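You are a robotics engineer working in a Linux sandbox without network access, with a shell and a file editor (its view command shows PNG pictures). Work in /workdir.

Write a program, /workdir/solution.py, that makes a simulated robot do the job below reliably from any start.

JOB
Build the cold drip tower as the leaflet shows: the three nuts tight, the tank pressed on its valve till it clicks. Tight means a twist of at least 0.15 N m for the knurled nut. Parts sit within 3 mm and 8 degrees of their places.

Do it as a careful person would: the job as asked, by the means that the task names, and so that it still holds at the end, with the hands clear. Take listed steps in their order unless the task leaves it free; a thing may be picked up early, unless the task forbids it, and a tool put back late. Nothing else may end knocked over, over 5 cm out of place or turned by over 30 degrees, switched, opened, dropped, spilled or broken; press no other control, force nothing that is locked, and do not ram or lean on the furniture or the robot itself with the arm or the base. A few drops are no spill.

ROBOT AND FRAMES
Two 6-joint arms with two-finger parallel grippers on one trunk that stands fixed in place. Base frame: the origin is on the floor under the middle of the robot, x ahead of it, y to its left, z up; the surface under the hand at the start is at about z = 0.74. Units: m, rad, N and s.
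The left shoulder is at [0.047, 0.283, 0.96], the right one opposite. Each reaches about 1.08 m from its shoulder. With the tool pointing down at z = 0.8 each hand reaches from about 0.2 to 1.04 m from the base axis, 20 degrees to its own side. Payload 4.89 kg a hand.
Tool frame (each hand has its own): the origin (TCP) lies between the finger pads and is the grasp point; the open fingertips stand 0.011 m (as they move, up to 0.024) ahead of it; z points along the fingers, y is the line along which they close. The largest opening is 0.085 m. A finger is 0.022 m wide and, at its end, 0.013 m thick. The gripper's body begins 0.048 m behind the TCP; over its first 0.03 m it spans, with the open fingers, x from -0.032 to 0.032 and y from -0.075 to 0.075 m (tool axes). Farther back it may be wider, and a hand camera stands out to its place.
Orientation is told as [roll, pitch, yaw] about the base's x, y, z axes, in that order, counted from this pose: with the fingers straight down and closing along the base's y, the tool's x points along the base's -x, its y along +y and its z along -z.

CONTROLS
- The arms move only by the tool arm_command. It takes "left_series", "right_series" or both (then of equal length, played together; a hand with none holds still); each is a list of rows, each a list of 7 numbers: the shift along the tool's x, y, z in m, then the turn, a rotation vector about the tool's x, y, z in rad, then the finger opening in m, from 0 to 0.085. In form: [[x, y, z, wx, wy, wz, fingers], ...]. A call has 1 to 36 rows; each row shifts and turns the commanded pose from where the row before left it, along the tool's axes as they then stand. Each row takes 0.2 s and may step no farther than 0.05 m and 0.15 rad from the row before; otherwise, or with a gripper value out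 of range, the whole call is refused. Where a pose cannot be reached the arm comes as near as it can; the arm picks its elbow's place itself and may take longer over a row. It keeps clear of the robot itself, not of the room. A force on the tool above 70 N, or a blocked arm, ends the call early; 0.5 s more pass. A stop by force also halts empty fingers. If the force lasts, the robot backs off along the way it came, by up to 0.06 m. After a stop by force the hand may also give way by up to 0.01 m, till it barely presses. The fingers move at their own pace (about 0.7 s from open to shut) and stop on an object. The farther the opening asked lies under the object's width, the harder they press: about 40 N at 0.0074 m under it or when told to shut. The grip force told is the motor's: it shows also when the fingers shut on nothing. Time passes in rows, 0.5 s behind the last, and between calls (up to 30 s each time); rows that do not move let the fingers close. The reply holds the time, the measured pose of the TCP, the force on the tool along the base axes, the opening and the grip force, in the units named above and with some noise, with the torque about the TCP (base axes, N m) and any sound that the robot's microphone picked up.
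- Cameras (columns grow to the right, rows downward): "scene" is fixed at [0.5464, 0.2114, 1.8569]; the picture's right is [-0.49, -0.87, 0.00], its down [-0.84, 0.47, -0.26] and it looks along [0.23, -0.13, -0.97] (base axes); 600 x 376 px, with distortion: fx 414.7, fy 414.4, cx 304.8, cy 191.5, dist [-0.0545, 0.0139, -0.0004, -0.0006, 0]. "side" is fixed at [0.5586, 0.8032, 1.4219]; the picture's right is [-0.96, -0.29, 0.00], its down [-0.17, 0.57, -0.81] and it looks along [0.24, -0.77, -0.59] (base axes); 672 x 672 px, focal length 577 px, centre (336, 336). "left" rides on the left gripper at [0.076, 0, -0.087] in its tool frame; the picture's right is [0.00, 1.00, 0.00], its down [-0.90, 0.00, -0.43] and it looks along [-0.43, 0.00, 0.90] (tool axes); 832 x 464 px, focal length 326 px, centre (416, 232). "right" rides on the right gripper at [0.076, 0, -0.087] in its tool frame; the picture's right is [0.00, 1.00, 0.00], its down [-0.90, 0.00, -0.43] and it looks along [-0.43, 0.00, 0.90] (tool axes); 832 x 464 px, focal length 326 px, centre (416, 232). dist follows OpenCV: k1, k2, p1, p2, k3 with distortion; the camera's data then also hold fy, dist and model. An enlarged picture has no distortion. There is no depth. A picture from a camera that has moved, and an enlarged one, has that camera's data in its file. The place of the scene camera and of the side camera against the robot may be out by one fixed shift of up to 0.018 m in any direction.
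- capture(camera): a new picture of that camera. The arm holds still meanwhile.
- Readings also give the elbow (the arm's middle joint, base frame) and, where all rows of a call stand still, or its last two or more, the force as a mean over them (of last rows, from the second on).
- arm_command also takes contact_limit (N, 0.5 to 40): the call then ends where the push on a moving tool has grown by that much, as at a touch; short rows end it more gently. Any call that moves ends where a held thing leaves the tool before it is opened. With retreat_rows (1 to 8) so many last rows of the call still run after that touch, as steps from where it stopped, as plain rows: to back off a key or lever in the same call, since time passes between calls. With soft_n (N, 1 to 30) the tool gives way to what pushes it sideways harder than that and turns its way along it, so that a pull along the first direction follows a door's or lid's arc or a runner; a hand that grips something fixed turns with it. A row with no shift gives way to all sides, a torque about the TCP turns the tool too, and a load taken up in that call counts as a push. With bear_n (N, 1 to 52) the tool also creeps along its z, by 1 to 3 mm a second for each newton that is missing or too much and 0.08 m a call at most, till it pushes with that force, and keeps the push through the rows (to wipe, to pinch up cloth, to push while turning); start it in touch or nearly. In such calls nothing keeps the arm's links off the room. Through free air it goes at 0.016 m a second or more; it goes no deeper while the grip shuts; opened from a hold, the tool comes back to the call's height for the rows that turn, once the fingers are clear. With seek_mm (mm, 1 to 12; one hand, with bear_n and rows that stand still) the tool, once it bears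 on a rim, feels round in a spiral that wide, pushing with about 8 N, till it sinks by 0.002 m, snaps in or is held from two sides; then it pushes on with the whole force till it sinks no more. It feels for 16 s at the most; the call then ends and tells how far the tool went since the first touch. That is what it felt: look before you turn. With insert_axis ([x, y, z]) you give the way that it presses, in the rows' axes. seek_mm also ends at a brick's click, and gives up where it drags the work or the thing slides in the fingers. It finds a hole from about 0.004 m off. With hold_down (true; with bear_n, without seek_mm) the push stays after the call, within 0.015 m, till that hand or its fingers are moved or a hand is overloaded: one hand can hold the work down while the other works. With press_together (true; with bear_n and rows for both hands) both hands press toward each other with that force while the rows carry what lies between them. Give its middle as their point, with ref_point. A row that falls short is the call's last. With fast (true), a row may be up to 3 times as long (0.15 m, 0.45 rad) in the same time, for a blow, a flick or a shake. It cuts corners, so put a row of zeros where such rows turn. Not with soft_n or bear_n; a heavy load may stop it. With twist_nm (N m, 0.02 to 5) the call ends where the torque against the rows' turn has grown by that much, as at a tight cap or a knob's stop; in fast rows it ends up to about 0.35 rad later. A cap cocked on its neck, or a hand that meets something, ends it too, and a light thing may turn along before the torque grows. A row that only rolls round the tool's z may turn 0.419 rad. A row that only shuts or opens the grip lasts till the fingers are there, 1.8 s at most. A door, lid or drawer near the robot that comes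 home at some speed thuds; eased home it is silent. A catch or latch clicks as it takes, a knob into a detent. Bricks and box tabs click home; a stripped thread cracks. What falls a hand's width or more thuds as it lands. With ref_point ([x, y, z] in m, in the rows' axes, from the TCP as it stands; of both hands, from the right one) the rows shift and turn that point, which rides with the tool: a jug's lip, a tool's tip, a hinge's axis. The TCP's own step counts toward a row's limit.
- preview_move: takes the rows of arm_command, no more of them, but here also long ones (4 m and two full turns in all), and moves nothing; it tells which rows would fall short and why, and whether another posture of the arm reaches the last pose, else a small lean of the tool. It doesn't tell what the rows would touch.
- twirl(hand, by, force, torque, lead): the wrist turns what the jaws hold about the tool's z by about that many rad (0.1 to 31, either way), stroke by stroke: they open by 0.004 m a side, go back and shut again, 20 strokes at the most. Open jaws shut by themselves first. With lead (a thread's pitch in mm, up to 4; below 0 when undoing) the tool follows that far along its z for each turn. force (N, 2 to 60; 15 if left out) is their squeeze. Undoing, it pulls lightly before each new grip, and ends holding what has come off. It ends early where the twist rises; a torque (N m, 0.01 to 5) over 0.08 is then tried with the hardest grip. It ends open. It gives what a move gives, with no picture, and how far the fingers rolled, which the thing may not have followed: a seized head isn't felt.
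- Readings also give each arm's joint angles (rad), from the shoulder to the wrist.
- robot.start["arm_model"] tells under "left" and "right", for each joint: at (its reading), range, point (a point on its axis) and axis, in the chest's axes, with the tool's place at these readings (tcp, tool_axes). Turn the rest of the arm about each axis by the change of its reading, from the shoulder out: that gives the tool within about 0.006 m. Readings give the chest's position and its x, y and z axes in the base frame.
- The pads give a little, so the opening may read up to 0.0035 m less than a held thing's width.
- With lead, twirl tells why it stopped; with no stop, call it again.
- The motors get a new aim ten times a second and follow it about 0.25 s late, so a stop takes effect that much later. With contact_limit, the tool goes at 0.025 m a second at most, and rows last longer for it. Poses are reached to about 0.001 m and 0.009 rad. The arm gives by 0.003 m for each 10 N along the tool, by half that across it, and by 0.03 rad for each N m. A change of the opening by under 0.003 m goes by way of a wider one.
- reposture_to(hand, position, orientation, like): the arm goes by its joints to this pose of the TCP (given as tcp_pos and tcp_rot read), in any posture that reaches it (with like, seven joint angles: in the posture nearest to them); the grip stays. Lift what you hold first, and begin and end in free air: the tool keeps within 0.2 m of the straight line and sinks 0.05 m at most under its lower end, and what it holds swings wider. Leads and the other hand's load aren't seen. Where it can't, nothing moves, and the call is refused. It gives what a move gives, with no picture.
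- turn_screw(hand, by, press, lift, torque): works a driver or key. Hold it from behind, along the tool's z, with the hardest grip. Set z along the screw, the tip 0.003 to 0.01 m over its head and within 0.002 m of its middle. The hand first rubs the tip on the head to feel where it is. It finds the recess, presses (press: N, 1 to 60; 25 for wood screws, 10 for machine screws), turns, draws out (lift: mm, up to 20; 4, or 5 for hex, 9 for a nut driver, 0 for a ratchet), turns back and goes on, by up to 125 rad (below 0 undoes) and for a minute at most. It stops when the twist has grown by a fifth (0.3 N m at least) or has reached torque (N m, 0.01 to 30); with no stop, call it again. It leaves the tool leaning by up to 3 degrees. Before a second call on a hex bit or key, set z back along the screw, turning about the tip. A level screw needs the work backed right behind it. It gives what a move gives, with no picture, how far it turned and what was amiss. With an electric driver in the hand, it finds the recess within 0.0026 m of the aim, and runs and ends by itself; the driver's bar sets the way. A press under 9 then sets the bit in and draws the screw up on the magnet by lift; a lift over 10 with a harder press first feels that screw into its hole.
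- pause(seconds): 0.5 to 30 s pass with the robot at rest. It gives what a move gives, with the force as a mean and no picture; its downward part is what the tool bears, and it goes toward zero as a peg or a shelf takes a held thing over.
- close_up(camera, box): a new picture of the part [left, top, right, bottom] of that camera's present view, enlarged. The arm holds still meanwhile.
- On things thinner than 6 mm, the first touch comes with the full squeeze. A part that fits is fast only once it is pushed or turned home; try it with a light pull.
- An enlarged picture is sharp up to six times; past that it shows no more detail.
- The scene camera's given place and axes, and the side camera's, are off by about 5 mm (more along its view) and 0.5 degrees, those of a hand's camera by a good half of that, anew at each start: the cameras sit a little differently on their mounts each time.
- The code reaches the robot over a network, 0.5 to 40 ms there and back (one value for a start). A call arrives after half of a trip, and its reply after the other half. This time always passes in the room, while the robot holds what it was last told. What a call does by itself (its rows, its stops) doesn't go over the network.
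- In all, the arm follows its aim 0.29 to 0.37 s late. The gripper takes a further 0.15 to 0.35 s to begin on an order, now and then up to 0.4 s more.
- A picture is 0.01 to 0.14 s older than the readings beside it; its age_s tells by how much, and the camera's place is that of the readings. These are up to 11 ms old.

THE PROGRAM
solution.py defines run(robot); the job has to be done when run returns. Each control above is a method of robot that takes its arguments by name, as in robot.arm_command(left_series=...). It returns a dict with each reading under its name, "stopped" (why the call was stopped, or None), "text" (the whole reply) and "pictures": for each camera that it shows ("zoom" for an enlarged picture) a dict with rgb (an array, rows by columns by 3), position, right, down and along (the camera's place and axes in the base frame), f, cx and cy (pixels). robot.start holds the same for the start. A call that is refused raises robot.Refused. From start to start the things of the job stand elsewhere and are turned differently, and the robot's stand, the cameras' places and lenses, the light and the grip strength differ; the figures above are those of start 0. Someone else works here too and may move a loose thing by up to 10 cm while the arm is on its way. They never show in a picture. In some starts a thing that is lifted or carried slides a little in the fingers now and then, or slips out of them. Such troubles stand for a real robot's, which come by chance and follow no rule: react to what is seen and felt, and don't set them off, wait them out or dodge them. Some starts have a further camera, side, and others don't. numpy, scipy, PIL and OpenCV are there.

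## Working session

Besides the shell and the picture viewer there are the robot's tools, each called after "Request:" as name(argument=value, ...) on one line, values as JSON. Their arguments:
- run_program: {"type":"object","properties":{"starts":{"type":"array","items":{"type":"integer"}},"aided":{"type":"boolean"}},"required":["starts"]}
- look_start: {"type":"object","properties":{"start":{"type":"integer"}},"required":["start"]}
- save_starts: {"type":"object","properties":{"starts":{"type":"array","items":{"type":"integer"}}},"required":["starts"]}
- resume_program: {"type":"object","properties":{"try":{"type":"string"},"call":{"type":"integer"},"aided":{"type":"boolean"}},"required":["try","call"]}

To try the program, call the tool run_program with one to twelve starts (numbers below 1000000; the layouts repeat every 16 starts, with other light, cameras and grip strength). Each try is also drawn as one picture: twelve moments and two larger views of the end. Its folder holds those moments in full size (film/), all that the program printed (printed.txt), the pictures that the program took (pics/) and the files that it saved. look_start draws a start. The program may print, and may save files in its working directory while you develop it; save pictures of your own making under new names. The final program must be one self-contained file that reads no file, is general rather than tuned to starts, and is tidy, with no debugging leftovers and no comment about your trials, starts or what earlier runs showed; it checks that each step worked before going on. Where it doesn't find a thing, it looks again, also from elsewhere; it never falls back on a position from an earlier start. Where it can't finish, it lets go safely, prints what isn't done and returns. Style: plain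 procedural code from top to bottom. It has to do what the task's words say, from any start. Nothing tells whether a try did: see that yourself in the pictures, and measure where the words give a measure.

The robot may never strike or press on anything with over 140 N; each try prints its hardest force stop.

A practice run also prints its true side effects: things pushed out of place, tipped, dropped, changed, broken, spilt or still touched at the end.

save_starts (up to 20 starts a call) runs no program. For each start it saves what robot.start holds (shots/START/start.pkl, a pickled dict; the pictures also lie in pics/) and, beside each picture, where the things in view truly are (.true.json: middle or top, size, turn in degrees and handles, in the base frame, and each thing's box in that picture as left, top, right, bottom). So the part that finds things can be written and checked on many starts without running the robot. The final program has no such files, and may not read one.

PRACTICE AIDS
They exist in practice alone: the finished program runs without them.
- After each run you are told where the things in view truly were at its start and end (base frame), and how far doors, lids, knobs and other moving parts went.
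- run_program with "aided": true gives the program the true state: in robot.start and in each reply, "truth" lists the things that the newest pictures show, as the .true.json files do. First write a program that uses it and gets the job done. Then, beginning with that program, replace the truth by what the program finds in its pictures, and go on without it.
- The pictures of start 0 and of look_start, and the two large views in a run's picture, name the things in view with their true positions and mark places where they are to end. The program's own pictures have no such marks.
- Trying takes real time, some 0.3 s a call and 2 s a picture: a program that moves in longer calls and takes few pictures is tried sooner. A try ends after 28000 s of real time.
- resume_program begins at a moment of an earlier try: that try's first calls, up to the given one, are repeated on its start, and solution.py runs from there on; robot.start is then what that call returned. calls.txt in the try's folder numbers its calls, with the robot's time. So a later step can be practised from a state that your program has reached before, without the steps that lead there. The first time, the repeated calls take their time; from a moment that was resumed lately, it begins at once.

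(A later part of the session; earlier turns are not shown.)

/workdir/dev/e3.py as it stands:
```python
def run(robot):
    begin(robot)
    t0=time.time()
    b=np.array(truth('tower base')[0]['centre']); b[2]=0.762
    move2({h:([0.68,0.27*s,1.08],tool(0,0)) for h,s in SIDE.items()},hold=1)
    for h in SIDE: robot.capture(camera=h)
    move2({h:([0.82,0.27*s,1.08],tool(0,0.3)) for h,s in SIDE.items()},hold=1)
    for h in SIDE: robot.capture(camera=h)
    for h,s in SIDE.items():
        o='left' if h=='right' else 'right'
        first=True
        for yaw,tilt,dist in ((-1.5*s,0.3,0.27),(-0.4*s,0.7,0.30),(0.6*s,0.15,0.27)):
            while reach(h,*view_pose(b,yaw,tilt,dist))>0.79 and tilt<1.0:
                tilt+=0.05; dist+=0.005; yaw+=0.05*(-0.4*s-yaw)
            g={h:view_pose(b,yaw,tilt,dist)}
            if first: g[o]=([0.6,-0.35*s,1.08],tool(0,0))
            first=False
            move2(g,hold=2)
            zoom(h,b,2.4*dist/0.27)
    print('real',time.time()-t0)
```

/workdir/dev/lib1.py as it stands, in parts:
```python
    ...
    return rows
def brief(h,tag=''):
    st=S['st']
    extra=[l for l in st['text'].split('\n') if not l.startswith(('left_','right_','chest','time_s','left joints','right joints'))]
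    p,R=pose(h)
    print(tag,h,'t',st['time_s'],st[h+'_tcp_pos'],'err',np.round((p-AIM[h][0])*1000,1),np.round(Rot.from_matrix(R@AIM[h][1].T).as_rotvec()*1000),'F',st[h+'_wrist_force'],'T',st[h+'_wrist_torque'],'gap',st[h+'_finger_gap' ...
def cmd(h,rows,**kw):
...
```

Request:
run_program(starts=[0,1,2,3,4,5,6,7], aided=true)

```text
start 0: the program ran to its end; ended at 22 s after 18 calls; force stops 0; side effects: none; picture: runs/006_start0/film.png
truly, at the start (base frame, m): tower base middle [0.834, 0.031, 0.757], turned -79.0 degrees; dark leg middle [0.91, -0.179, 0.807], turned -88.0 degrees; pale leg middle [0.848, -0.181, 0.798], turned -88.0 degrees; dark leg middle [0.914, -0.258, 0.807], turned -88.0 degrees; pale leg middle [0.852, -0.261, 0.798], turned -88.0 degrees; dark leg middle [0.917, -0.338, 0.807], turned -88.0 degrees; pale leg middle [0.855, -0.341, 0.798], turned -88.0 degrees; dark deck middle [0.875, 0.33, 0.766], turned -90.0 degrees; pale deck middle [0.725, 0.33, 0.766], turned -90.0 degrees; coffee carafe middle [0.726, -0.363, 0.783], turned -49.0 degrees; filter cup middle [1.045, -0.066, 0.773], turned -162.0 degrees; filter sieve middle [0.695, -0.001, 0.767], turned -128.0 degrees; shower plate middle [0.64, 0.092, 0.751], turned 161.0 degrees; drip valve middle [0.93, -0.461, 0.761], turned -33.0 degrees; tank lid middle [0.675, -0.27, 0.756], turned 45.0 degrees; knurled nut middle [0.827, 0.209, 0.753], turned 39.0 degrees
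truly, at the end (base frame, m): tower base middle [0.834, 0.031, 0.757], turned -79.0 degrees; dark leg middle [0.91, -0.179, 0.807], turned -88.0 degrees; pale leg middle [0.848, -0.181, 0.798], turned -88.0 degrees; dark leg middle [0.914, -0.258, 0.807], turned -88.0 degrees; pale leg middle [0.852, -0.261, 0.798], turned -88.0 degrees; dark leg middle [0.917, -0.338, 0.807], turned -88.0 degrees; pale leg middle [0.855, -0.341, 0.798], turned -88.0 degrees; dark deck middle [0.875, 0.33, 0.766], turned -90.0 degrees; pale deck middle [0.725, 0.33, 0.766], turned -90.0 degrees; coffee carafe middle [0.726, -0.363, 0.783], turned -49.0 degrees; filter cup middle [1.045, -0.066, 0.773], turned -162.0 degrees; filter sieve middle [0.695, -0.001, 0.767], turned -128.0 degrees; shower plate middle [0.64, 0.092, 0.751], turned 161.0 degrees; drip valve middle [0.93, -0.461, 0.761], turned -33.0 degrees; tank lid middle [0.675, -0.27, 0.756], turned 45.0 degrees; knurled nut middle [0.827, 0.209, 0.753], turned 39.0 degrees
move2 left t 1.9 [0.6816, 0.2686, 1.0829] err [ 1.6 -1.4  2.9] [0. 0. 0.] F [-0.6, 0.6, 0.1] T [0.0, -0.02, 0.0] gap 0.0854 0.0 None []
move2 right t 1.9 [0.6795, -0.2695, 1.0795] err [-0.5  0.5 -0.5] [0. 0. 0.] F [0.3, -0.5, 0.2] T [0.01, 0.01, 0.0] gap 0.0855 0.0 None []
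move2 left t 3.7 [0.8213, 0.2685, 1.0811] err [ 1.3 -1.5  1.1] [2. 1. 1.] F [-0.4, -0.3, -0.7] T [0.01, 0.03, 0.01] gap 0.0854 0.0 None []
move2 right t 3.7 [0.82, -0.2693, 1.0781] err [ 0.   0.7 -1.9] [-2.  1. -1.] F [0.2, 0.1, -0.7] T [-0.03, -0.03, -0.01] gap 0.0855 0.1 None []
move2 left t 7.0 [0.8321, 0.0619, 0.9404] err [0.3 0.3 1.2] [ 2. -1.  1.] F [0.8, 0.3, 0.1] T [-0.01, -0.03, -0.05] gap 0.0854 0.0 None []
move2 right t 7.0 [0.5991, -0.3512, 1.0804] err [-0.9 -1.2  0.4] [-2. -0.  2.] F [-0.7, 0.1, 0.7] T [0.0, 0.0, -0.02] gap 0.0855 0.0 None []
move2 left t 10.0 [0.7218, 0.0772, 0.9312] err [-1.  -0.8 -0.7] [ 1. -2.  0.] F [-0.1, -0.1, -0.1] T [-0.02, 0.0, -0.02] gap 0.0854 0.2 None []
move2 left t 12.7 [0.8307, 0.0287, 0.9423] err [-0.1 -0.1  0.5] [-3.  1. -2.] F [0.5, -0.5, -0.3] T [-0.04, -0.01, 0.0] gap 0.0854 0.1 None []
move2 right t 16.0 [0.8322, 0.0004, 0.9388] err [ 0.4 -0.  -0.4] [-0. -0.  1.] F [0.7, 0.3, -0.3] T [0.0, -0.01, 0.01] gap 0.0855 0.0 None []
move2 left t 16.0 [0.6004, 0.3499, 1.0803] err [ 0.4 -0.1  0.3] [-2.  0. -3.] F [-0.4, 0.6, 0.2] T [-0.04, 0.03, -0.01] gap 0.0854 0.1 None []
move2 right t 18.9 [0.7216, -0.0167, 0.9326] err [-1.2 -0.7  0.7] [-1. -4.  1.] F [-0.7, 0.3, -0.2] T [0.0, 0.0, -0.02] gap 0.0855 0.0 None []
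move2 right t 21.6 [0.8212, 0.0393, 0.9461] err [-0.2  0.6  0.1] [ 1.  1. -3.] F [0.0, -0.1, 0.3] T [-0.03, -0.03, 0.01] gap 0.0855 0.1 None []
real 23.676425457000732

start 1: the program ran to its end; ended at 22 s after 18 calls; force stops 0; side effects: none; picture: runs/006_start1/film.png
truly, at the start (base frame, m): tower base middle [0.842, 0.03, 0.757], turned 147.0 degrees; dark leg middle [0.928, -0.135, 0.807], turned -90.0 degrees; pale leg middle [0.866, -0.135, 0.798], turned -90.0 degrees; dark leg middle [0.928, -0.215, 0.807], turned -90.0 degrees; pale leg middle [0.866, -0.215, 0.798], turned -90.0 degrees; dark leg middle [0.928, -0.295, 0.807], turned -90.0 degrees; pale leg middle [0.866, -0.295, 0.798], turned -90.0 degrees; dark deck middle [0.875, 0.38, 0.766], turned -90.0 degrees; pale deck middle [0.725, 0.38, 0.766], turned -90.0 degrees; coffee carafe middle [1.026, -0.245, 0.778], turned -41.0 degrees; filter cup middle [0.669, -0.299, 0.778], turned 75.0 degrees; filter sieve middle [0.61, -0.095, 0.767], turned 139.0 degrees; shower plate middle [0.803, 0.19, 0.751], turned 149.0 degrees; drip valve middle [0.984, 0.01, 0.761], turned -30.0 degrees; tank lid middle [0.779, -0.304, 0.756], turned 7.0 degrees; knurled nut middle [0.971, 0.287, 0.75], turned 44.0 degrees
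truly, at the end (base frame, m): tower base middle [0.842, 0.03, 0.757], turned 147.0 degrees; dark leg middle [0.928, -0.135, 0.807], turned -90.0 degrees; pale leg middle [0.866, -0.135, 0.798], turned -90.0 degrees; dark leg middle [0.928, -0.215, 0.807], turned -90.0 degrees; pale leg middle [0.866, -0.215, 0.798], turned -90.0 degrees; dark leg middle [0.928, -0.295, 0.807], turned -90.0 degrees; pale leg middle [0.866, -0.295, 0.798], turned -90.0 degrees; dark deck middle [0.875, 0.38, 0.766], turned -90.0 degrees; pale deck middle [0.725, 0.38, 0.766], turned -90.0 degrees; coffee carafe middle [1.026, -0.245, 0.778], turned -41.0 degrees; filter cup middle [0.669, -0.299, 0.778], turned 75.0 degrees; filter sieve middle [0.61, -0.095, 0.767], turned 139.0 degrees; shower plate middle [0.803, 0.19, 0.751], turned 149.0 degrees; drip valve middle [0.984, 0.01, 0.761], turned -30.0 degrees; tank lid middle [0.779, -0.304, 0.756], turned 7.0 degrees; knurled nut middle [0.971, 0.287, 0.75], turned 44.0 degrees
move2 left t 2.9 [0.6797, 0.2708, 1.0799] err [-0.3  0.8 -0.1] [0. 0. 0.] F [0.6, 0.7, 0.1] T [-0.04, -0.02, 0.0] gap 0.0852 0.0 None []
move2 right t 2.9 [0.6796, -0.2705, 1.0797] err [-0.4 -0.5 -0.3] [0. 0. 0.] F [1.1, 0.4, -0.9] T [0.0, 0.02, 0.03] gap 0.085 0.2 None []
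move2 left t 4.7 [0.8201, 0.2689, 1.0788] err [ 0.1 -1.1 -1.2] [0. 5. 0.] F [-0.2, -0.9, -0.5] T [0.0, -0.02, 0.0] gap 0.0852 0.1 None []
move2 right t 4.7 [0.8205, -0.2698, 1.0799] err [ 0.5  0.2 -0.1] [-2.  1. -1.] F [-0.6, 0.8, 0.6] T [-0.01, -0.01, -0.02] gap 0.085 0.2 None []
move2 left t 8.0 [0.84, 0.0602, 0.9391] err [ 0.2 -0.4 -0.1] [ 2. -3. -2.] F [-0.3, 0.6, -0.3] T [0.01, 0.04, 0.02] gap 0.0852 0.0 None []
move2 right t 8.0 [0.5992, -0.3507, 1.0797] err [-0.8 -0.7 -0.3] [0. 0. 2.] F [1.3, -0.5, 0.2] T [-0.02, 0.05, 0.01] gap 0.085 0.0 None []
move2 left t 10.9 [0.7307, 0.0775, 0.9316] err [-0.1  0.5 -0.3] [-1.  2.  1.] F [-0.2, -0.4, -0.3] T [0.0, 0.0, 0.04] gap 0.0852 0.0 None []
move2 left t 13.6 [0.838, 0.0276, 0.9417] err [-0.8 -0.2 -0.1] [-1. -3. -0.] F [0.2, -0.6, 0.2] T [-0.01, -0.01, 0.01] gap 0.0852 0.0 None []
move2 right t 16.8 [0.8385, -0.001, 0.9393] err [-1.3 -0.4  0.1] [ 4. -4. -0.] F [0.6, 0.5, 0.0] T [0.0, 0.02, 0.0] gap 0.085 0.1 None []
move2 left t 16.8 [0.6001, 0.3497, 1.0795] err [ 0.1 -0.3 -0.5] [-2.  0.  0.] F [-0.1, 0.1, 0.0] T [0.0, 0.02, 0.03] gap 0.0852 0.0 None []
move2 right t 19.7 [0.7314, -0.0171, 0.9328] err [ 0.6 -0.1  0.9] [ 4. -0.  5.] F [-0.5, 0.9, -0.2] T [0.01, 0.0, 0.02] gap 0.085 0.1 None []
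move2 right t 22.2 [0.8187, 0.0425, 0.9486] err [-0.4 -0.1 -0.9] [-3.  1.  1.] F [0.1, 0.6, 1.6] T [-0.01, 0.0, -0.04] gap 0.085 0.1 None []
real 25.043078422546387

start 2: the program ran to its end; ended at 21 s after 18 calls; force stops 0; side effects: none; picture: runs/006_start2/film.png
truly, at the start (base frame, m): tower base middle [0.858, 0.033, 0.757], turned -50.0 degrees; dark leg middle [0.928, -0.185, 0.807], turned -90.0 degrees; pale leg middle [0.866, -0.185, 0.798], turned -90.0 degrees; dark leg middle [0.928, -0.265, 0.807], turned -90.0 degrees; pale leg middle [0.866, -0.265, 0.798], turned -90.0 degrees; dark leg middle [0.928, -0.345, 0.807], turned -90.0 degrees; pale leg middle [0.866, -0.345, 0.798], turned -90.0 degrees; dark deck middle [0.894, 0.325, 0.766], turned -89.0 degrees; pale deck middle [0.745, 0.322, 0.766], turned -89.0 degrees; coffee carafe middle [0.785, -0.353, 0.783], turned -90.0 degrees; filter cup middle [1.099, -0.274, 0.773], turned -12.0 degrees; filter sieve middle [0.814, -0.497, 0.767], turned -57.0 degrees; shower plate middle [0.683, 0.087, 0.751], turned 160.0 degrees; drip valve middle [0.67, -0.094, 0.761], turned 133.0 degrees; tank lid middle [0.724, -0.25, 0.756], turned 37.0 degrees; knurled nut middle [0.68, -0.003, 0.748], turned 11.0 degrees
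truly, at the end (base frame, m): tower base middle [0.858, 0.033, 0.757], turned -50.0 degrees; dark leg middle [0.928, -0.185, 0.807], turned -90.0 degrees; pale leg middle [0.866, -0.185, 0.798], turned -90.0 degrees; dark leg middle [0.928, -0.265, 0.807], turned -90.0 degrees; pale leg middle [0.866, -0.265, 0.798], turned -90.0 degrees; dark leg middle [0.928, -0.345, 0.807], turned -90.0 degrees; pale leg middle [0.866, -0.345, 0.798], turned -90.0 degrees; dark deck middle [0.894, 0.325, 0.766], turned -89.0 degrees; pale deck middle [0.745, 0.322, 0.766], turned -89.0 degrees; coffee carafe middle [0.785, -0.353, 0.783], turned -90.0 degrees; filter cup middle [1.099, -0.274, 0.773], turned -12.0 degrees; filter sieve middle [0.814, -0.497, 0.767], turned -57.0 degrees; shower plate middle [0.683, 0.087, 0.751], turned 160.0 degrees; drip valve middle [0.67, -0.094, 0.761], turned 133.0 degrees; tank lid middle [0.724, -0.25, 0.756], turned 37.0 degrees; knurled nut middle [0.68, -0.003, 0.748], turned 11.0 degrees
move2 left t 1.8 [0.6785, 0.2698, 1.0783] err [-1.5 -0.2 -1.7] [0. 0. 0.] F [0.0, -0.6, -0.6] T [0.0, 0.02, -0.01] gap 0.0853 0.0 None []
move2 right t 1.8 [0.6788, -0.2714, 1.0788] err [-1.2 -1.4 -1.2] [0. 0. 0.] F [0.8, 0.2, -0.2] T [-0.02, 0.01, 0.0] gap 0.0852 0.1 None []
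move2 left t 3.5 [0.8203, 0.2696, 1.0792] err [ 0.3 -0.4 -0.8] [-2. -0.  0.] F [0.1, 0.3, -0.5] T [0.03, 0.0, 0.04] gap 0.0853 0.0 None []
move2 right t 3.5 [0.8188, -0.2715, 1.0773] err [-1.2 -1.5 -2.7] [0. 0. 0.] F [-1.1, -0.1, 0.1] T [0.03, -0.01, -0.02] gap 0.0852 0.1 None []
move2 left t 7.0 [0.8556, 0.0636, 0.9383] err [-0.2  0.  -0.9] [0. 0. 1.] F [-0.6, -0.3, -0.1] T [0.02, -0.02, -0.02] gap 0.0853 0.1 None []
move2 right t 7.0 [0.5985, -0.3506, 1.08] err [-1.5 -0.6  0. ] [ 2. -7.  2.] F [0.2, -0.1, 0.3] T [0.01, -0.02, -0.03] gap 0.0852 0.0 None []
move2 left t 9.9 [0.7467, 0.0798, 0.9321] err [-0.1 -0.2  0.2] [0. 0. 0.] F [1.1, -0.2, 0.2] T [-0.02, 0.02, 0.01] gap 0.0853 0.1 None []
move2 left t 12.7 [0.8556, 0.0305, 0.9417] err [ 0.8 -0.3 -0.1] [ 1.  3. -3.] F [0.5, 0.3, 0.0] T [0.02, -0.01, 0.03] gap 0.0853 0.0 None []
move2 right t 16.0 [0.8547, 0.0008, 0.9384] err [-1.1 -1.6 -0.8] [-0. -2. -2.] F [0.2, -0.1, 0.1] T [0.02, 0.03, -0.01] gap 0.0852 0.0 None []
move2 left t 16.0 [0.6004, 0.349, 1.0812] err [ 0.4 -1.   1.2] [ 0. -2.  3.] F [-0.2, -0.6, 0.3] T [0.0, 0.01, -0.05] gap 0.0853 0.0 None []
move2 right t 18.9 [0.7478, -0.0141, 0.9321] err [ 1.  -0.1  0.2] [-1. -6.  0.] F [0.3, 0.5, 0.1] T [0.01, 0.0, -0.01] gap 0.0852 0.0 None []
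move2 right t 21.4 [0.8242, 0.0497, 0.9522] err [ 0.2 -0.  -0.1] [-0.  0.  0.] F [-0.8, -0.6, -0.1] T [0.0, -0.03, -0.02] gap 0.0852 0.1 None []
real 24.03406858444214

start 3: the program ran to its end; ended at 22 s after 18 calls; force stops 0; side effects: none; picture: runs/006_start3/film.png
truly, at the start (base frame, m): tower base middle [0.842, 0.006, 0.757], turned 160.0 degrees; dark leg middle [0.928, -0.185, 0.807], turned -90.0 degrees; pale leg middle [0.866, -0.185, 0.798], turned -90.0 degrees; dark leg middle [0.928, -0.265, 0.807], turned -90.0 degrees; pale leg middle [0.866, -0.265, 0.798], turned -90.0 degrees; dark leg middle [0.928, -0.345, 0.807], turned -90.0 degrees; pale leg middle [0.866, -0.345, 0.798], turned -90.0 degrees; dark deck middle [0.875, 0.33, 0.766], turned -90.0 degrees; pale deck middle [0.725, 0.33, 0.766], turned -90.0 degrees; coffee carafe middle [0.774, -0.285, 0.783], turned 19.0 degrees; filter cup middle [1.032, -0.421, 0.773], turned 152.0 degrees; filter sieve middle [0.788, -0.505, 0.767], turned 34.0 degrees; shower plate middle [0.738, 0.207, 0.756], turned 127.0 degrees; drip valve middle [0.682, -0.006, 0.761], turned -151.0 degrees; tank lid middle [0.641, -0.429, 0.751], turned -149.0 degrees; knurled nut middle [0.798, 0.142, 0.748], turned -89.0 degrees
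truly, at the end (base frame, m): tower base middle [0.842, 0.006, 0.757], turned 160.0 degrees; dark leg middle [0.928, -0.185, 0.807], turned -90.0 degrees; pale leg middle [0.866, -0.185, 0.798], turned -90.0 degrees; dark leg middle [0.928, -0.265, 0.807], turned -90.0 degrees; pale leg middle [0.866, -0.265, 0.798], turned -90.0 degrees; dark leg middle [0.928, -0.345, 0.807], turned -90.0 degrees; pale leg middle [0.866, -0.345, 0.798], turned -90.0 degrees; dark deck middle [0.875, 0.33, 0.766], turned -90.0 degrees; pale deck middle [0.725, 0.33, 0.766], turned -90.0 degrees; coffee carafe middle [0.774, -0.285, 0.783], turned 19.0 degrees; filter cup middle [1.032, -0.421, 0.773], turned 152.0 degrees; filter sieve middle [0.788, -0.505, 0.767], turned 34.0 degrees; shower plate middle [0.738, 0.207, 0.756], turned 127.0 degrees; drip valve middle [0.682, -0.006, 0.761], turned -151.0 degrees; tank lid middle [0.641, -0.429, 0.751], turned -149.0 degrees; knurled nut middle [0.798, 0.142, 0.748], turned -89.0 degrees
move2 left t 1.7 [0.6798, 0.2701, 1.0801] err [-0.2  0.1  0.1] [0. 0. 0.] F [-0.8, -0.8, 0.4] T [0.0, 0.02, -0.01] gap 0.0848 0.0 None []
move2 right t 1.7 [0.6795, -0.2719, 1.0791] err [-0.5 -1.9 -0.9] [0. 0. 0.] F [-0.1, -0.5, -0.5] T [0.01, -0.06, 0.0] gap 0.0852 0.1 None []
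move2 left t 3.5 [0.8179, 0.2687, 1.0794] err [-2.1 -1.3 -0.6] [-4.  1.  1.] F [-0.2, -0.1, 0.0] T [0.01, -0.04, -0.02] gap 0.0848 0.0 None []
move2 right t 3.5 [0.8201, -0.2689, 1.0795] err [ 0.1  1.1 -0.5] [ 2.  1. -1.] F [0.4, -0.9, 1.0] T [-0.02, -0.01, 0.02] gap 0.0852 0.1 None []
move2 left t 6.9 [0.8386, 0.0372, 0.9382] err [-1.2  0.6 -1. ] [-4.  2. -1.] F [-0.7, 0.4, 0.1] T [0.01, -0.01, -0.05] gap 0.0848 0.1 None []
move2 right t 6.9 [0.5999, -0.3496, 1.0791] err [-0.1  0.4 -0.9] [ 5. -3.  3.] F [-1.0, 0.3, -0.3] T [-0.03, 0.01, 0.03] gap 0.0852 0.0 None []
move2 left t 9.9 [0.7303, 0.0539, 0.9325] err [-0.5  0.9  0.6] [ 1. -2.  3.] F [0.3, -0.2, 0.4] T [0.0, -0.02, 0.03] gap 0.0848 0.0 None []
move2 left t 12.7 [0.8375, 0.0035, 0.9424] err [-1.3 -0.3  0.6] [ 1. -0. -3.] F [0.4, 0.6, 0.0] T [0.01, -0.02, 0.02] gap 0.0848 0.2 None []
move2 right t 16.1 [0.8384, -0.0245, 0.9399] err [-1.4  0.1  0.7] [ 2. -0. -4.] F [-0.4, -0.5, -0.1] T [0.02, -0.02, 0.02] gap 0.0852 0.1 None []
move2 left t 16.1 [0.6015, 0.3503, 1.0783] err [ 1.5  0.3 -1.7] [ 3.  2. -0.] F [0.7, -0.2, -0.4] T [-0.02, -0.01, -0.01] gap 0.0848 0.0 None []
move2 right t 19.1 [0.7301, -0.0408, 0.9315] err [-0.7  0.2 -0.4] [ 2. -1.  2.] F [0.8, -0.7, 0.7] T [0.01, 0.0, -0.01] gap 0.0852 0.1 None []
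move2 right t 21.8 [0.8288, 0.0132, 0.9462] err [-0.6 -0.5  0.2] [-2.  0. -3.] F [-0.5, 0.4, -0.1] T [0.0, -0.01, -0.01] gap 0.0852 0.0 None []
real 24.845536947250366

start 4: the program ran to its end; ended at 23 s after 18 calls; force stops 0; side effects: none; picture: runs/006_start4/film.png
truly, at the start (base frame, m): tower base middle [0.791, 0.033, 0.757], turned -102.0 degrees; dark leg middle [0.928, -0.135, 0.807], turned -90.0 degrees; pale leg middle [0.866, -0.135, 0.798], turned -90.0 degrees; dark leg middle [0.928, -0.215, 0.807], turned -90.0 degrees; pale leg middle [0.866, -0.215, 0.798], turned -90.0 degrees; dark leg middle [0.928, -0.295, 0.807], turned -90.0 degrees; pale leg middle [0.866, -0.295, 0.798], turned -90.0 degrees; dark deck middle [0.875, 0.38, 0.766], turned -90.0 degrees; pale deck middle [0.725, 0.38, 0.766], turned -90.0 degrees; coffee carafe middle [0.86, -0.406, 0.778], turned -137.0 degrees; filter cup middle [1.064, -0.23, 0.773], turned 157.0 degrees; filter sieve middle [0.676, -0.302, 0.772], turned -152.0 degrees; shower plate middle [0.929, 0.182, 0.751], turned -67.0 degrees; drip valve middle [0.656, -0.026, 0.761], turned 44.0 degrees; tank lid middle [0.758, -0.434, 0.751], turned 83.0 degrees; knurled nut middle [1.001, 0.019, 0.748], turned -5.0 degrees
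truly, at the end (base frame, m): tower base middle [0.791, 0.033, 0.757], turned -102.0 degrees; dark leg middle [0.928, -0.135, 0.807], turned -90.0 degrees; pale leg middle [0.866, -0.135, 0.798], turned -90.0 degrees; dark leg middle [0.928, -0.215, 0.807], turned -90.0 degrees; pale leg middle [0.866, -0.215, 0.798], turned -90.0 degrees; dark leg middle [0.928, -0.295, 0.807], turned -90.0 degrees; pale leg middle [0.866, -0.295, 0.798], turned -90.0 degrees; dark deck middle [0.875, 0.38, 0.766], turned -90.0 degrees; pale deck middle [0.725, 0.38, 0.766], turned -90.0 degrees; coffee carafe middle [0.86, -0.406, 0.778], turned -137.0 degrees; filter cup middle [1.064, -0.23, 0.773], turned 157.0 degrees; filter sieve middle [0.676, -0.302, 0.772], turned -152.0 degrees; shower plate middle [0.929, 0.182, 0.751], turned -67.0 degrees; drip valve middle [0.656, -0.026, 0.761], turned 44.0 degrees; tank lid middle [0.758, -0.434, 0.751], turned 83.0 degrees; knurled nut middle [1.001, 0.019, 0.748], turned -5.0 degrees
move2 left t 3.0 [0.6806, 0.2701, 1.0796] err [ 0.6  0.1 -0.4] [0. 0. 0.] F [0.0, 0.4, -0.2] T [-0.02, 0.0, 0.0] gap 0.0852 0.0 None []
move2 right t 3.0 [0.6793, -0.2701, 1.0802] err [-0.7 -0.1  0.2] [-2.  0.  0.] F [0.2, -0.4, 0.0] T [-0.01, 0.0, -0.02] gap 0.0849 0.0 None []
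move2 left t 4.9 [0.8202, 0.2706, 1.0799] err [ 0.2  0.6 -0.1] [0. 2. 0.] F [-0.1, 0.0, -0.1] T [-0.03, -0.02, 0.0] gap 0.0852 0.1 None []
move2 right t 4.9 [0.8189, -0.2702, 1.0794] err [-1.1 -0.2 -0.6] [-2. -2. -1.] F [-0.2, 0.2, 0.1] T [0.0, 0.0, 0.04] gap 0.0849 0.1 None []
move2 left t 8.4 [0.7884, 0.0635, 0.939] err [-0.4 -0.1 -0.2] [ 3. -4.  2.] F [-0.7, -0.2, 0.2] T [-0.02, 0.0, -0.01] gap 0.0852 0.1 None []
move2 right t 8.4 [0.5994, -0.3502, 1.0799] err [-0.6 -0.2 -0.1] [ 0. -3.  2.] F [0.5, -0.6, -0.6] T [0.0, 0.0, -0.02] gap 0.0849 0.0 None []
move2 left t 11.4 [0.6796, 0.08, 0.9326] err [-0.2 -0.   0.7] [-3.  1.  1.] F [-0.4, 0.5, -0.1] T [0.0, 0.0, 0.02] gap 0.0852 0.2 None []
move2 left t 14.2 [0.787, 0.0308, 0.9411] err [-0.8 -0.  -0.7] [ 2. -3.  2.] F [0.1, -0.8, -1.0] T [0.0, 0.0, -0.01] gap 0.0852 0.0 None []
move2 right t 17.6 [0.7891, 0.0027, 0.9386] err [ 0.3  0.3 -0.6] [-0. -2.  4.] F [-0.1, -0.3, -0.6] T [0.01, -0.01, 0.01] gap 0.0849 0.1 None []
move2 left t 17.6 [0.5993, 0.3498, 1.0785] err [-0.7 -0.2 -1.5] [ 0.  0. -2.] F [0.8, -0.4, -0.2] T [0.0, -0.02, -0.01] gap 0.0852 0.0 None []
move2 right t 20.6 [0.6792, -0.0137, 0.9312] err [-0.6  0.3 -0.7] [ 5. -2. -1.] F [0.7, -0.1, 0.7] T [0.02, 0.03, 0.03] gap 0.0849 0.1 None []
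move2 right t 23.4 [0.7868, 0.0354, 0.9414] err [-1.   0.2 -0.4] [ 1. -4.  3.] F [-0.4, 0.1, -0.9] T [0.01, 0.01, 0.0] gap 0.0849 0.2 None []
real 26.514994859695435

start 5: the program ran to its end; ended at 21 s after 18 calls; force stops 0; side effects: none; picture: runs/006_start5/film.png
truly, at the start (base frame, m): tower base middle [0.806, 0.043, 0.757], turned 76.0 degrees; dark leg middle [0.928, -0.185, 0.807], turned -90.0 degrees; pale leg middle [0.866, -0.185, 0.798], turned -90.0 degrees; dark leg middle [0.928, -0.265, 0.807], turned -90.0 degrees; pale leg middle [0.866, -0.265, 0.798], turned -90.0 degrees; dark leg middle [0.928, -0.345, 0.807], turned -90.0 degrees; pale leg middle [0.866, -0.345, 0.798], turned -90.0 degrees; dark deck middle [0.872, 0.324, 0.766], turned -91.0 degrees; pale deck middle [0.722, 0.328, 0.766], turned -91.0 degrees; coffee carafe middle [0.801, -0.272, 0.783], turned 42.0 degrees; filter cup middle [1.046, -0.247, 0.773], turned -84.0 degrees; filter sieve middle [0.895, -0.098, 0.767], turned -61.0 degrees; shower plate middle [0.668, 0.066, 0.751], turned -137.0 degrees; drip valve middle [0.642, -0.019, 0.761], turned 23.0 degrees; tank lid middle [0.703, -0.319, 0.756], turned -16.0 degrees; knurled nut middle [0.989, 0.026, 0.748], turned -112.0 degrees
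truly, at the end (base frame, m): tower base middle [0.806, 0.043, 0.757], turned 76.0 degrees; dark leg middle [0.928, -0.185, 0.807], turned -90.0 degrees; pale leg middle [0.866, -0.185, 0.798], turned -90.0 degrees; dark leg middle [0.928, -0.265, 0.807], turned -90.0 degrees; pale leg middle [0.866, -0.265, 0.798], turned -90.0 degrees; dark leg middle [0.928, -0.345, 0.807], turned -90.0 degrees; pale leg middle [0.866, -0.345, 0.798], turned -90.0 degrees; dark deck middle [0.872, 0.324, 0.766], turned -91.0 degrees; pale deck middle [0.722, 0.328, 0.766], turned -91.0 degrees; coffee carafe middle [0.801, -0.272, 0.783], turned 42.0 degrees; filter cup middle [1.046, -0.247, 0.773], turned -84.0 degrees; filter sieve middle [0.895, -0.098, 0.767], turned -61.0 degrees; shower plate middle [0.668, 0.066, 0.751], turned -137.0 degrees; drip valve middle [0.642, -0.019, 0.761], turned 23.0 degrees; tank lid middle [0.703, -0.319, 0.756], turned -16.0 degrees; knurled nut middle [0.989, 0.026, 0.748], turned -112.0 degrees
move2 left t 1.7 [0.6789, 0.2701, 1.08] err [-1.1  0.1  0. ] [0. 0. 0.] F [0.0, 0.1, 0.7] T [0.02, -0.02, 0.0] gap 0.0852 0.0 None []
move2 right t 1.7 [0.6793, -0.2708, 1.0802] err [-0.7 -0.8  0.2] [0. 0. 0.] F [0.4, 0.2, -0.6] T [0.03, 0.03, -0.01] gap 0.085 0.1 None []
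move2 left t 3.4 [0.8189, 0.2689, 1.0802] err [-1.1 -1.1  0.2] [2. 0. 1.] F [1.0, -0.2, 0.8] T [-0.02, 0.02, 0.02] gap 0.0852 0.0 None []
move2 right t 3.4 [0.8192, -0.2709, 1.0786] err [-0.8 -0.9 -1.4] [-2.  5. -1.] F [0.4, 0.6, 0.2] T [-0.02, 0.01, 0.0] gap 0.085 0.0 None []
move2 left t 6.7 [0.8024, 0.0724, 0.9397] err [-1.4 -1.2  0.5] [2. 2. 1.] F [-0.1, -0.4, 0.0] T [-0.01, 0.01, -0.04] gap 0.0852 0.0 None []
move2 right t 6.7 [0.6004, -0.3511, 1.0804] err [ 0.4 -1.1  0.4] [0. 0. 2.] F [0.6, 0.0, -0.3] T [-0.01, -0.01, 0.01] gap 0.085 0.2 None []
move2 left t 9.7 [0.6945, 0.0904, 0.9325] err [-0.3  0.4  0.6] [-3.  3. -2.] F [-0.5, 0.8, -0.5] T [0.01, -0.02, 0.03] gap 0.0852 0.1 None []
move2 left t 12.4 [0.8028, 0.0408, 0.9422] err [-0.  -0.   0.4] [-2. -1.  2.] F [-1.0, -0.4, 0.4] T [0.02, -0.01, -0.03] gap 0.0852 0.0 None []
move2 right t 15.7 [0.8029, 0.0133, 0.9404] err [-0.9  0.9  1.2] [-1.  0. -1.] F [-0.5, -0.1, -0.3] T [-0.03, -0.02, 0.01] gap 0.085 0.1 None []
move2 left t 15.7 [0.5992, 0.3468, 1.081] err [-0.8 -3.2  1. ] [-0. -2. -2.] F [-0.2, -0.5, -0.2] T [-0.01, -0.03, 0.01] gap 0.0852 0.0 None []
move2 right t 18.6 [0.6947, -0.0042, 0.9312] err [-0.1 -0.2 -0.7] [ 1. -3. -2.] F [0.7, -0.3, 0.5] T [0.04, -0.04, 0.02] gap 0.085 0.0 None []
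move2 right t 21.3 [0.8025, 0.0452, 0.9416] err [-0.3  0.  -0.2] [-4.  1.  2.] F [1.0, -0.3, 0.5] T [0.0, 0.02, -0.01] gap 0.085 0.1 None []
real 24.140151500701904

start 6: the program ran to its end; ended at 22 s after 18 calls; force stops 0; side effects: none; picture: runs/006_start6/film.png
truly, at the start (base frame, m): tower base middle [0.822, -0.028, 0.757], turned -78.0 degrees; dark leg middle [0.928, -0.185, 0.807], turned -90.0 degrees; pale leg middle [0.866, -0.185, 0.798], turned -90.0 degrees; dark leg middle [0.928, -0.265, 0.807], turned -90.0 degrees; pale leg middle [0.866, -0.265, 0.798], turned -90.0 degrees; dark leg middle [0.928, -0.345, 0.807], turned -90.0 degrees; pale leg middle [0.866, -0.345, 0.798], turned -90.0 degrees; dark deck middle [0.861, 0.341, 0.766], turned -90.0 degrees; pale deck middle [0.711, 0.342, 0.766], turned -90.0 degrees; coffee carafe middle [0.761, -0.3, 0.783], turned -64.0 degrees; filter cup middle [0.683, -0.078, 0.773], turned 162.0 degrees; filter sieve middle [0.815, -0.175, 0.772], turned -22.0 degrees; shower plate middle [0.662, 0.12, 0.751], turned 179.0 degrees; drip valve middle [0.734, -0.218, 0.766], turned -66.0 degrees; tank lid middle [0.718, -0.446, 0.751], turned 4.0 degrees; knurled nut middle [0.985, 0.362, 0.748], turned -12.0 degrees
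truly, at the end (base frame, m): tower base middle [0.822, -0.028, 0.757], turned -78.0 degrees; dark leg middle [0.928, -0.185, 0.807], turned -90.0 degrees; pale leg middle [0.866, -0.185, 0.798], turned -90.0 degrees; dark leg middle [0.928, -0.265, 0.807], turned -90.0 degrees; pale leg middle [0.866, -0.265, 0.798], turned -90.0 degrees; dark leg middle [0.928, -0.345, 0.807], turned -90.0 degrees; pale leg middle [0.866, -0.345, 0.798], turned -90.0 degrees; dark deck middle [0.861, 0.341, 0.766], turned -90.0 degrees; pale deck middle [0.711, 0.342, 0.766], turned -90.0 degrees; coffee carafe middle [0.761, -0.3, 0.783], turned -64.0 degrees; filter cup middle [0.683, -0.078, 0.773], turned 162.0 degrees; filter sieve middle [0.815, -0.175, 0.772], turned -22.0 degrees; shower plate middle [0.662, 0.12, 0.751], turned 179.0 degrees; drip valve middle [0.734, -0.218, 0.766], turned -66.0 degrees; tank lid middle [0.718, -0.446, 0.751], turned 4.0 degrees; knurled nut middle [0.985, 0.362, 0.748], turned -12.0 degrees
move2 left t 1.9 [0.6806, 0.2696, 1.0782] err [ 0.6 -0.4 -1.8] [0. 2. 0.] F [-0.2, 0.1, -0.8] T [-0.02, 0.0, -0.04] gap 0.0853 0.1 None []
move2 right t 1.9 [0.6792, -0.2703, 1.0812] err [-0.8 -0.3  1.2] [2. 0. 0.] F [0.0, -0.4, 0.2] T [0.02, 0.0, 0.01] gap 0.0852 0.1 None []
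move2 left t 3.7 [0.8219, 0.2725, 1.0789] err [ 1.9  2.5 -1.1] [-0.  2.  2.] F [0.8, 0.7, -0.7] T [0.03, -0.02, 0.03] gap 0.0853 0.0 None []
move2 right t 3.7 [0.8217, -0.2702, 1.0787] err [ 1.7 -0.2 -1.3] [0. 0. 0.] F [0.4, 0.4, -0.1] T [0.0, 0.01, -0.01] gap 0.0852 0.0 None []
move2 left t 7.0 [0.8197, 0.0008, 0.9385] err [-0.1 -1.8 -0.7] [-2. -2.  2.] F [0.8, 0.9, -0.9] T [-0.01, -0.03, -0.02] gap 0.0853 0.1 None []
move2 right t 7.0 [0.6008, -0.3506, 1.0794] err [ 0.8 -0.6 -0.6] [-3. -3.  2.] F [-0.4, 0.8, 0.9] T [0.02, 0.02, 0.0] gap 0.0852 0.0 None []
move2 left t 9.9 [0.7101, 0.0199, 0.9321] err [-0.7  0.9  0.2] [-2. -1.  4.] F [-0.3, -0.3, 0.3] T [0.01, -0.04, 0.0] gap 0.0853 0.1 None []
move2 left t 12.6 [0.8193, -0.0296, 0.9412] err [ 0.5  0.6 -0.6] [ 4. -2.  2.] F [0.5, 0.7, -0.1] T [-0.04, 0.0, 0.02] gap 0.0853 0.1 None []
move2 right t 16.0 [0.819, -0.0586, 0.9376] err [-0.8 -0.  -1.6] [-0. -5. -2.] F [0.3, -1.0, 0.7] T [0.01, -0.02, 0.01] gap 0.0852 0.1 None []
move2 left t 16.0 [0.6013, 0.3503, 1.0784] err [ 1.3  0.3 -1.6] [-0. -2. -2.] F [0.5, 0.0, 0.3] T [0.01, -0.01, -0.03] gap 0.0853 0.1 None []
move2 right t 18.9 [0.7111, -0.076, 0.9323] err [ 0.3 -1.   0.4] [-2. -1. -2.] F [0.1, 0.7, 0.0] T [-0.01, -0.02, -0.02] gap 0.0852 0.0 None []
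move2 right t 21.5 [0.8188, -0.0257, 0.9424] err [-0.   0.1  0.6] [0. 0. 0.] F [-0.1, -0.5, 0.0] T [-0.02, -0.01, 0.04] gap 0.0852 0.1 None []
real 24.99752950668335

start 7: the program ran to its end; ended at 21 s after 18 calls; force stops 0; side effects: none; picture: runs/006_start7/film.png
truly, at the start (base frame, m): tower base middle [0.79, 0.099, 0.757], turned -110.0 degrees; dark leg middle [0.928, -0.085, 0.807], turned -90.0 degrees; pale leg middle [0.866, -0.085, 0.798], turned -90.0 degrees; dark leg middle [0.928, -0.165, 0.807], turned -90.0 degrees; pale leg middle [0.866, -0.165, 0.798], turned -90.0 degrees; dark leg middle [0.928, -0.245, 0.807], turned -90.0 degrees; pale leg middle [0.866, -0.245, 0.798], turned -90.0 degrees; dark deck middle [0.88, 0.437, 0.766], turned -88.0 degrees; pale deck middle [0.731, 0.433, 0.766], turned -88.0 degrees; coffee carafe middle [0.69, -0.155, 0.783], turned -69.0 degrees; filter cup middle [0.964, 0.026, 0.773], turned -50.0 degrees; filter sieve middle [0.792, -0.188, 0.772], turned 3.0 degrees; shower plate middle [0.786, 0.245, 0.751], turned 161.0 degrees; drip valve middle [0.672, -0.266, 0.766], turned -5.0 degrees; tank lid middle [0.892, -0.394, 0.751], turned -111.0 degrees; knurled nut middle [0.966, 0.239, 0.748], turned 171.0 degrees
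truly, at the end (base frame, m): tower base middle [0.79, 0.099, 0.757], turned -110.0 degrees; dark leg middle [0.928, -0.085, 0.807], turned -90.0 degrees; pale leg middle [0.866, -0.085, 0.798], turned -90.0 degrees; dark leg middle [0.928, -0.165, 0.807], turned -90.0 degrees; pale leg middle [0.866, -0.165, 0.798], turned -90.0 degrees; dark leg middle [0.928, -0.245, 0.807], turned -90.0 degrees; pale leg middle [0.866, -0.245, 0.798], turned -90.0 degrees; dark deck middle [0.88, 0.437, 0.766], turned -88.0 degrees; pale deck middle [0.731, 0.433, 0.766], turned -88.0 degrees; coffee carafe middle [0.69, -0.155, 0.783], turned -69.0 degrees; filter cup middle [0.964, 0.026, 0.773], turned -50.0 degrees; filter sieve middle [0.792, -0.188, 0.772], turned 3.0 degrees; shower plate middle [0.786, 0.245, 0.751], turned 161.0 degrees; drip valve middle [0.672, -0.266, 0.766], turned -5.0 degrees; tank lid middle [0.892, -0.394, 0.751], turned -111.0 degrees; knurled nut middle [0.966, 0.239, 0.748], turned 171.0 degrees
move2 left t 2.0 [0.6809, 0.2697, 1.0805] err [ 0.9 -0.3  0.5] [0. 2. 0.] F [0.6, -0.1, -0.1] T [-0.02, -0.03, -0.02] gap 0.0852 0.2 None []
move2 right t 2.0 [0.6807, -0.2696, 1.0791] err [ 0.7  0.4 -0.9] [0. 0. 0.] F [-0.1, 0.3, -0.1] T [0.02, 0.02, -0.02] gap 0.0856 0.1 None []
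move2 left t 3.6 [0.8198, 0.2705, 1.0809] err [-0.2  0.5  0.9] [ 0. -2.  2.] F [0.1, 0.3, 0.3] T [0.0, -0.03, 0.01] gap 0.0852 0.0 None []
move2 right t 3.6 [0.8195, -0.2702, 1.0802] err [-0.5 -0.2  0.2] [ 4.  5. -1.] F [0.4, 0.5, -0.2] T [-0.01, 0.0, -0.01] gap 0.0856 0.0 None []
move2 left t 6.9 [0.787, 0.1298, 0.9385] err [-0.8  0.2 -0.7] [ 3. -2.  3.] F [-0.4, 0.1, 0.7] T [0.0, 0.02, 0.03] gap 0.0852 0.0 None []
move2 right t 6.9 [0.6, -0.3502, 1.0799] err [ 0.  -0.2 -0.1] [-2. -3.  3.] F [-0.2, 0.3, 0.4] T [-0.01, 0.01, -0.01] gap 0.0856 0.0 None []
move2 left t 9.8 [0.6782, 0.1462, 0.9321] err [-0.6  0.2  0.2] [-3. -1. -2.] F [-0.1, -0.1, 0.0] T [0.01, 0.01, 0.0] gap 0.0852 0.1 None []
move2 left t 12.4 [0.7859, 0.0959, 0.9415] err [-0.9 -0.9 -0.3] [2. 1. 2.] F [-0.1, -0.3, 0.3] T [0.0, 0.02, -0.01] gap 0.0852 0.0 None []
move2 right t 15.7 [0.7883, 0.0656, 0.9394] err [ 0.5 -2.8  0.2] [-0.  0. -2.] F [0.1, 0.3, -0.3] T [-0.03, -0.01, -0.01] gap 0.0856 0.1 None []
move2 left t 15.7 [0.6001, 0.3501, 1.0805] err [0.1 0.1 0.5] [ 2. -0. -2.] F [-0.2, -0.8, -0.1] T [0.0, 0.0, 0.0] gap 0.0852 0.0 None []
move2 right t 18.6 [0.6795, 0.0509, 0.9316] err [ 0.7 -1.1 -0.3] [ 1. -3.  0.] F [-1.0, 0.4, 0.1] T [-0.03, 0.03, -0.01] gap 0.0856 0.1 None []
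move2 right t 21.0 [0.7674, 0.111, 0.9489] err [ 0.3 -0.6 -0.6] [ 3.  1. -3.] F [-0.6, 0.6, 0.1] T [0.02, 0.05, -0.02] gap 0.0856 0.1 None []
real 24.90168333053589
```

```bash
cd /workdir; ls runs; grep real runs/*/printed.txt
```

```text
002_start0
003_start0
004_start0
005_start0
006_start0
006_start1
006_start2
006_start3
006_start4
006_start5
006_start6
006_start7
runs/005_start0/printed.txt:real 29.71523094177246
runs/005_start0/printed.txt:real 64.56934714317322
runs/006_start0/printed.txt:real 23.676425457000732
runs/006_start1/printed.txt:real 25.043078422546387
runs/006_start2/printed.txt:real 24.03406858444214
runs/006_start3/printed.txt:real 24.845536947250366
runs/006_start4/printed.txt:real 26.514994859695435
runs/006_start5/printed.txt:real 24.140151500701904
runs/006_start6/printed.txt:real 24.99752950668335
runs/006_start7/printed.txt:real 24.90168333053589
```

```bash
cd /workdir; python3 - <<'EOF'
s=open('dev/lib1.py').read()
s=s.replace("def brief(h,tag=''):","def log(*a):\n    with open('log.txt','a') as f: print(*a,file=f)\ndef brief(h,tag=''):").replace("    print(tag,h,'t'","    log(tag,h,'t'")
open('dev/lib1.py','w').write(s)
EOF
cat dev/lib1.py dev/e3.py > solution.py
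```

```text
(no output)
```

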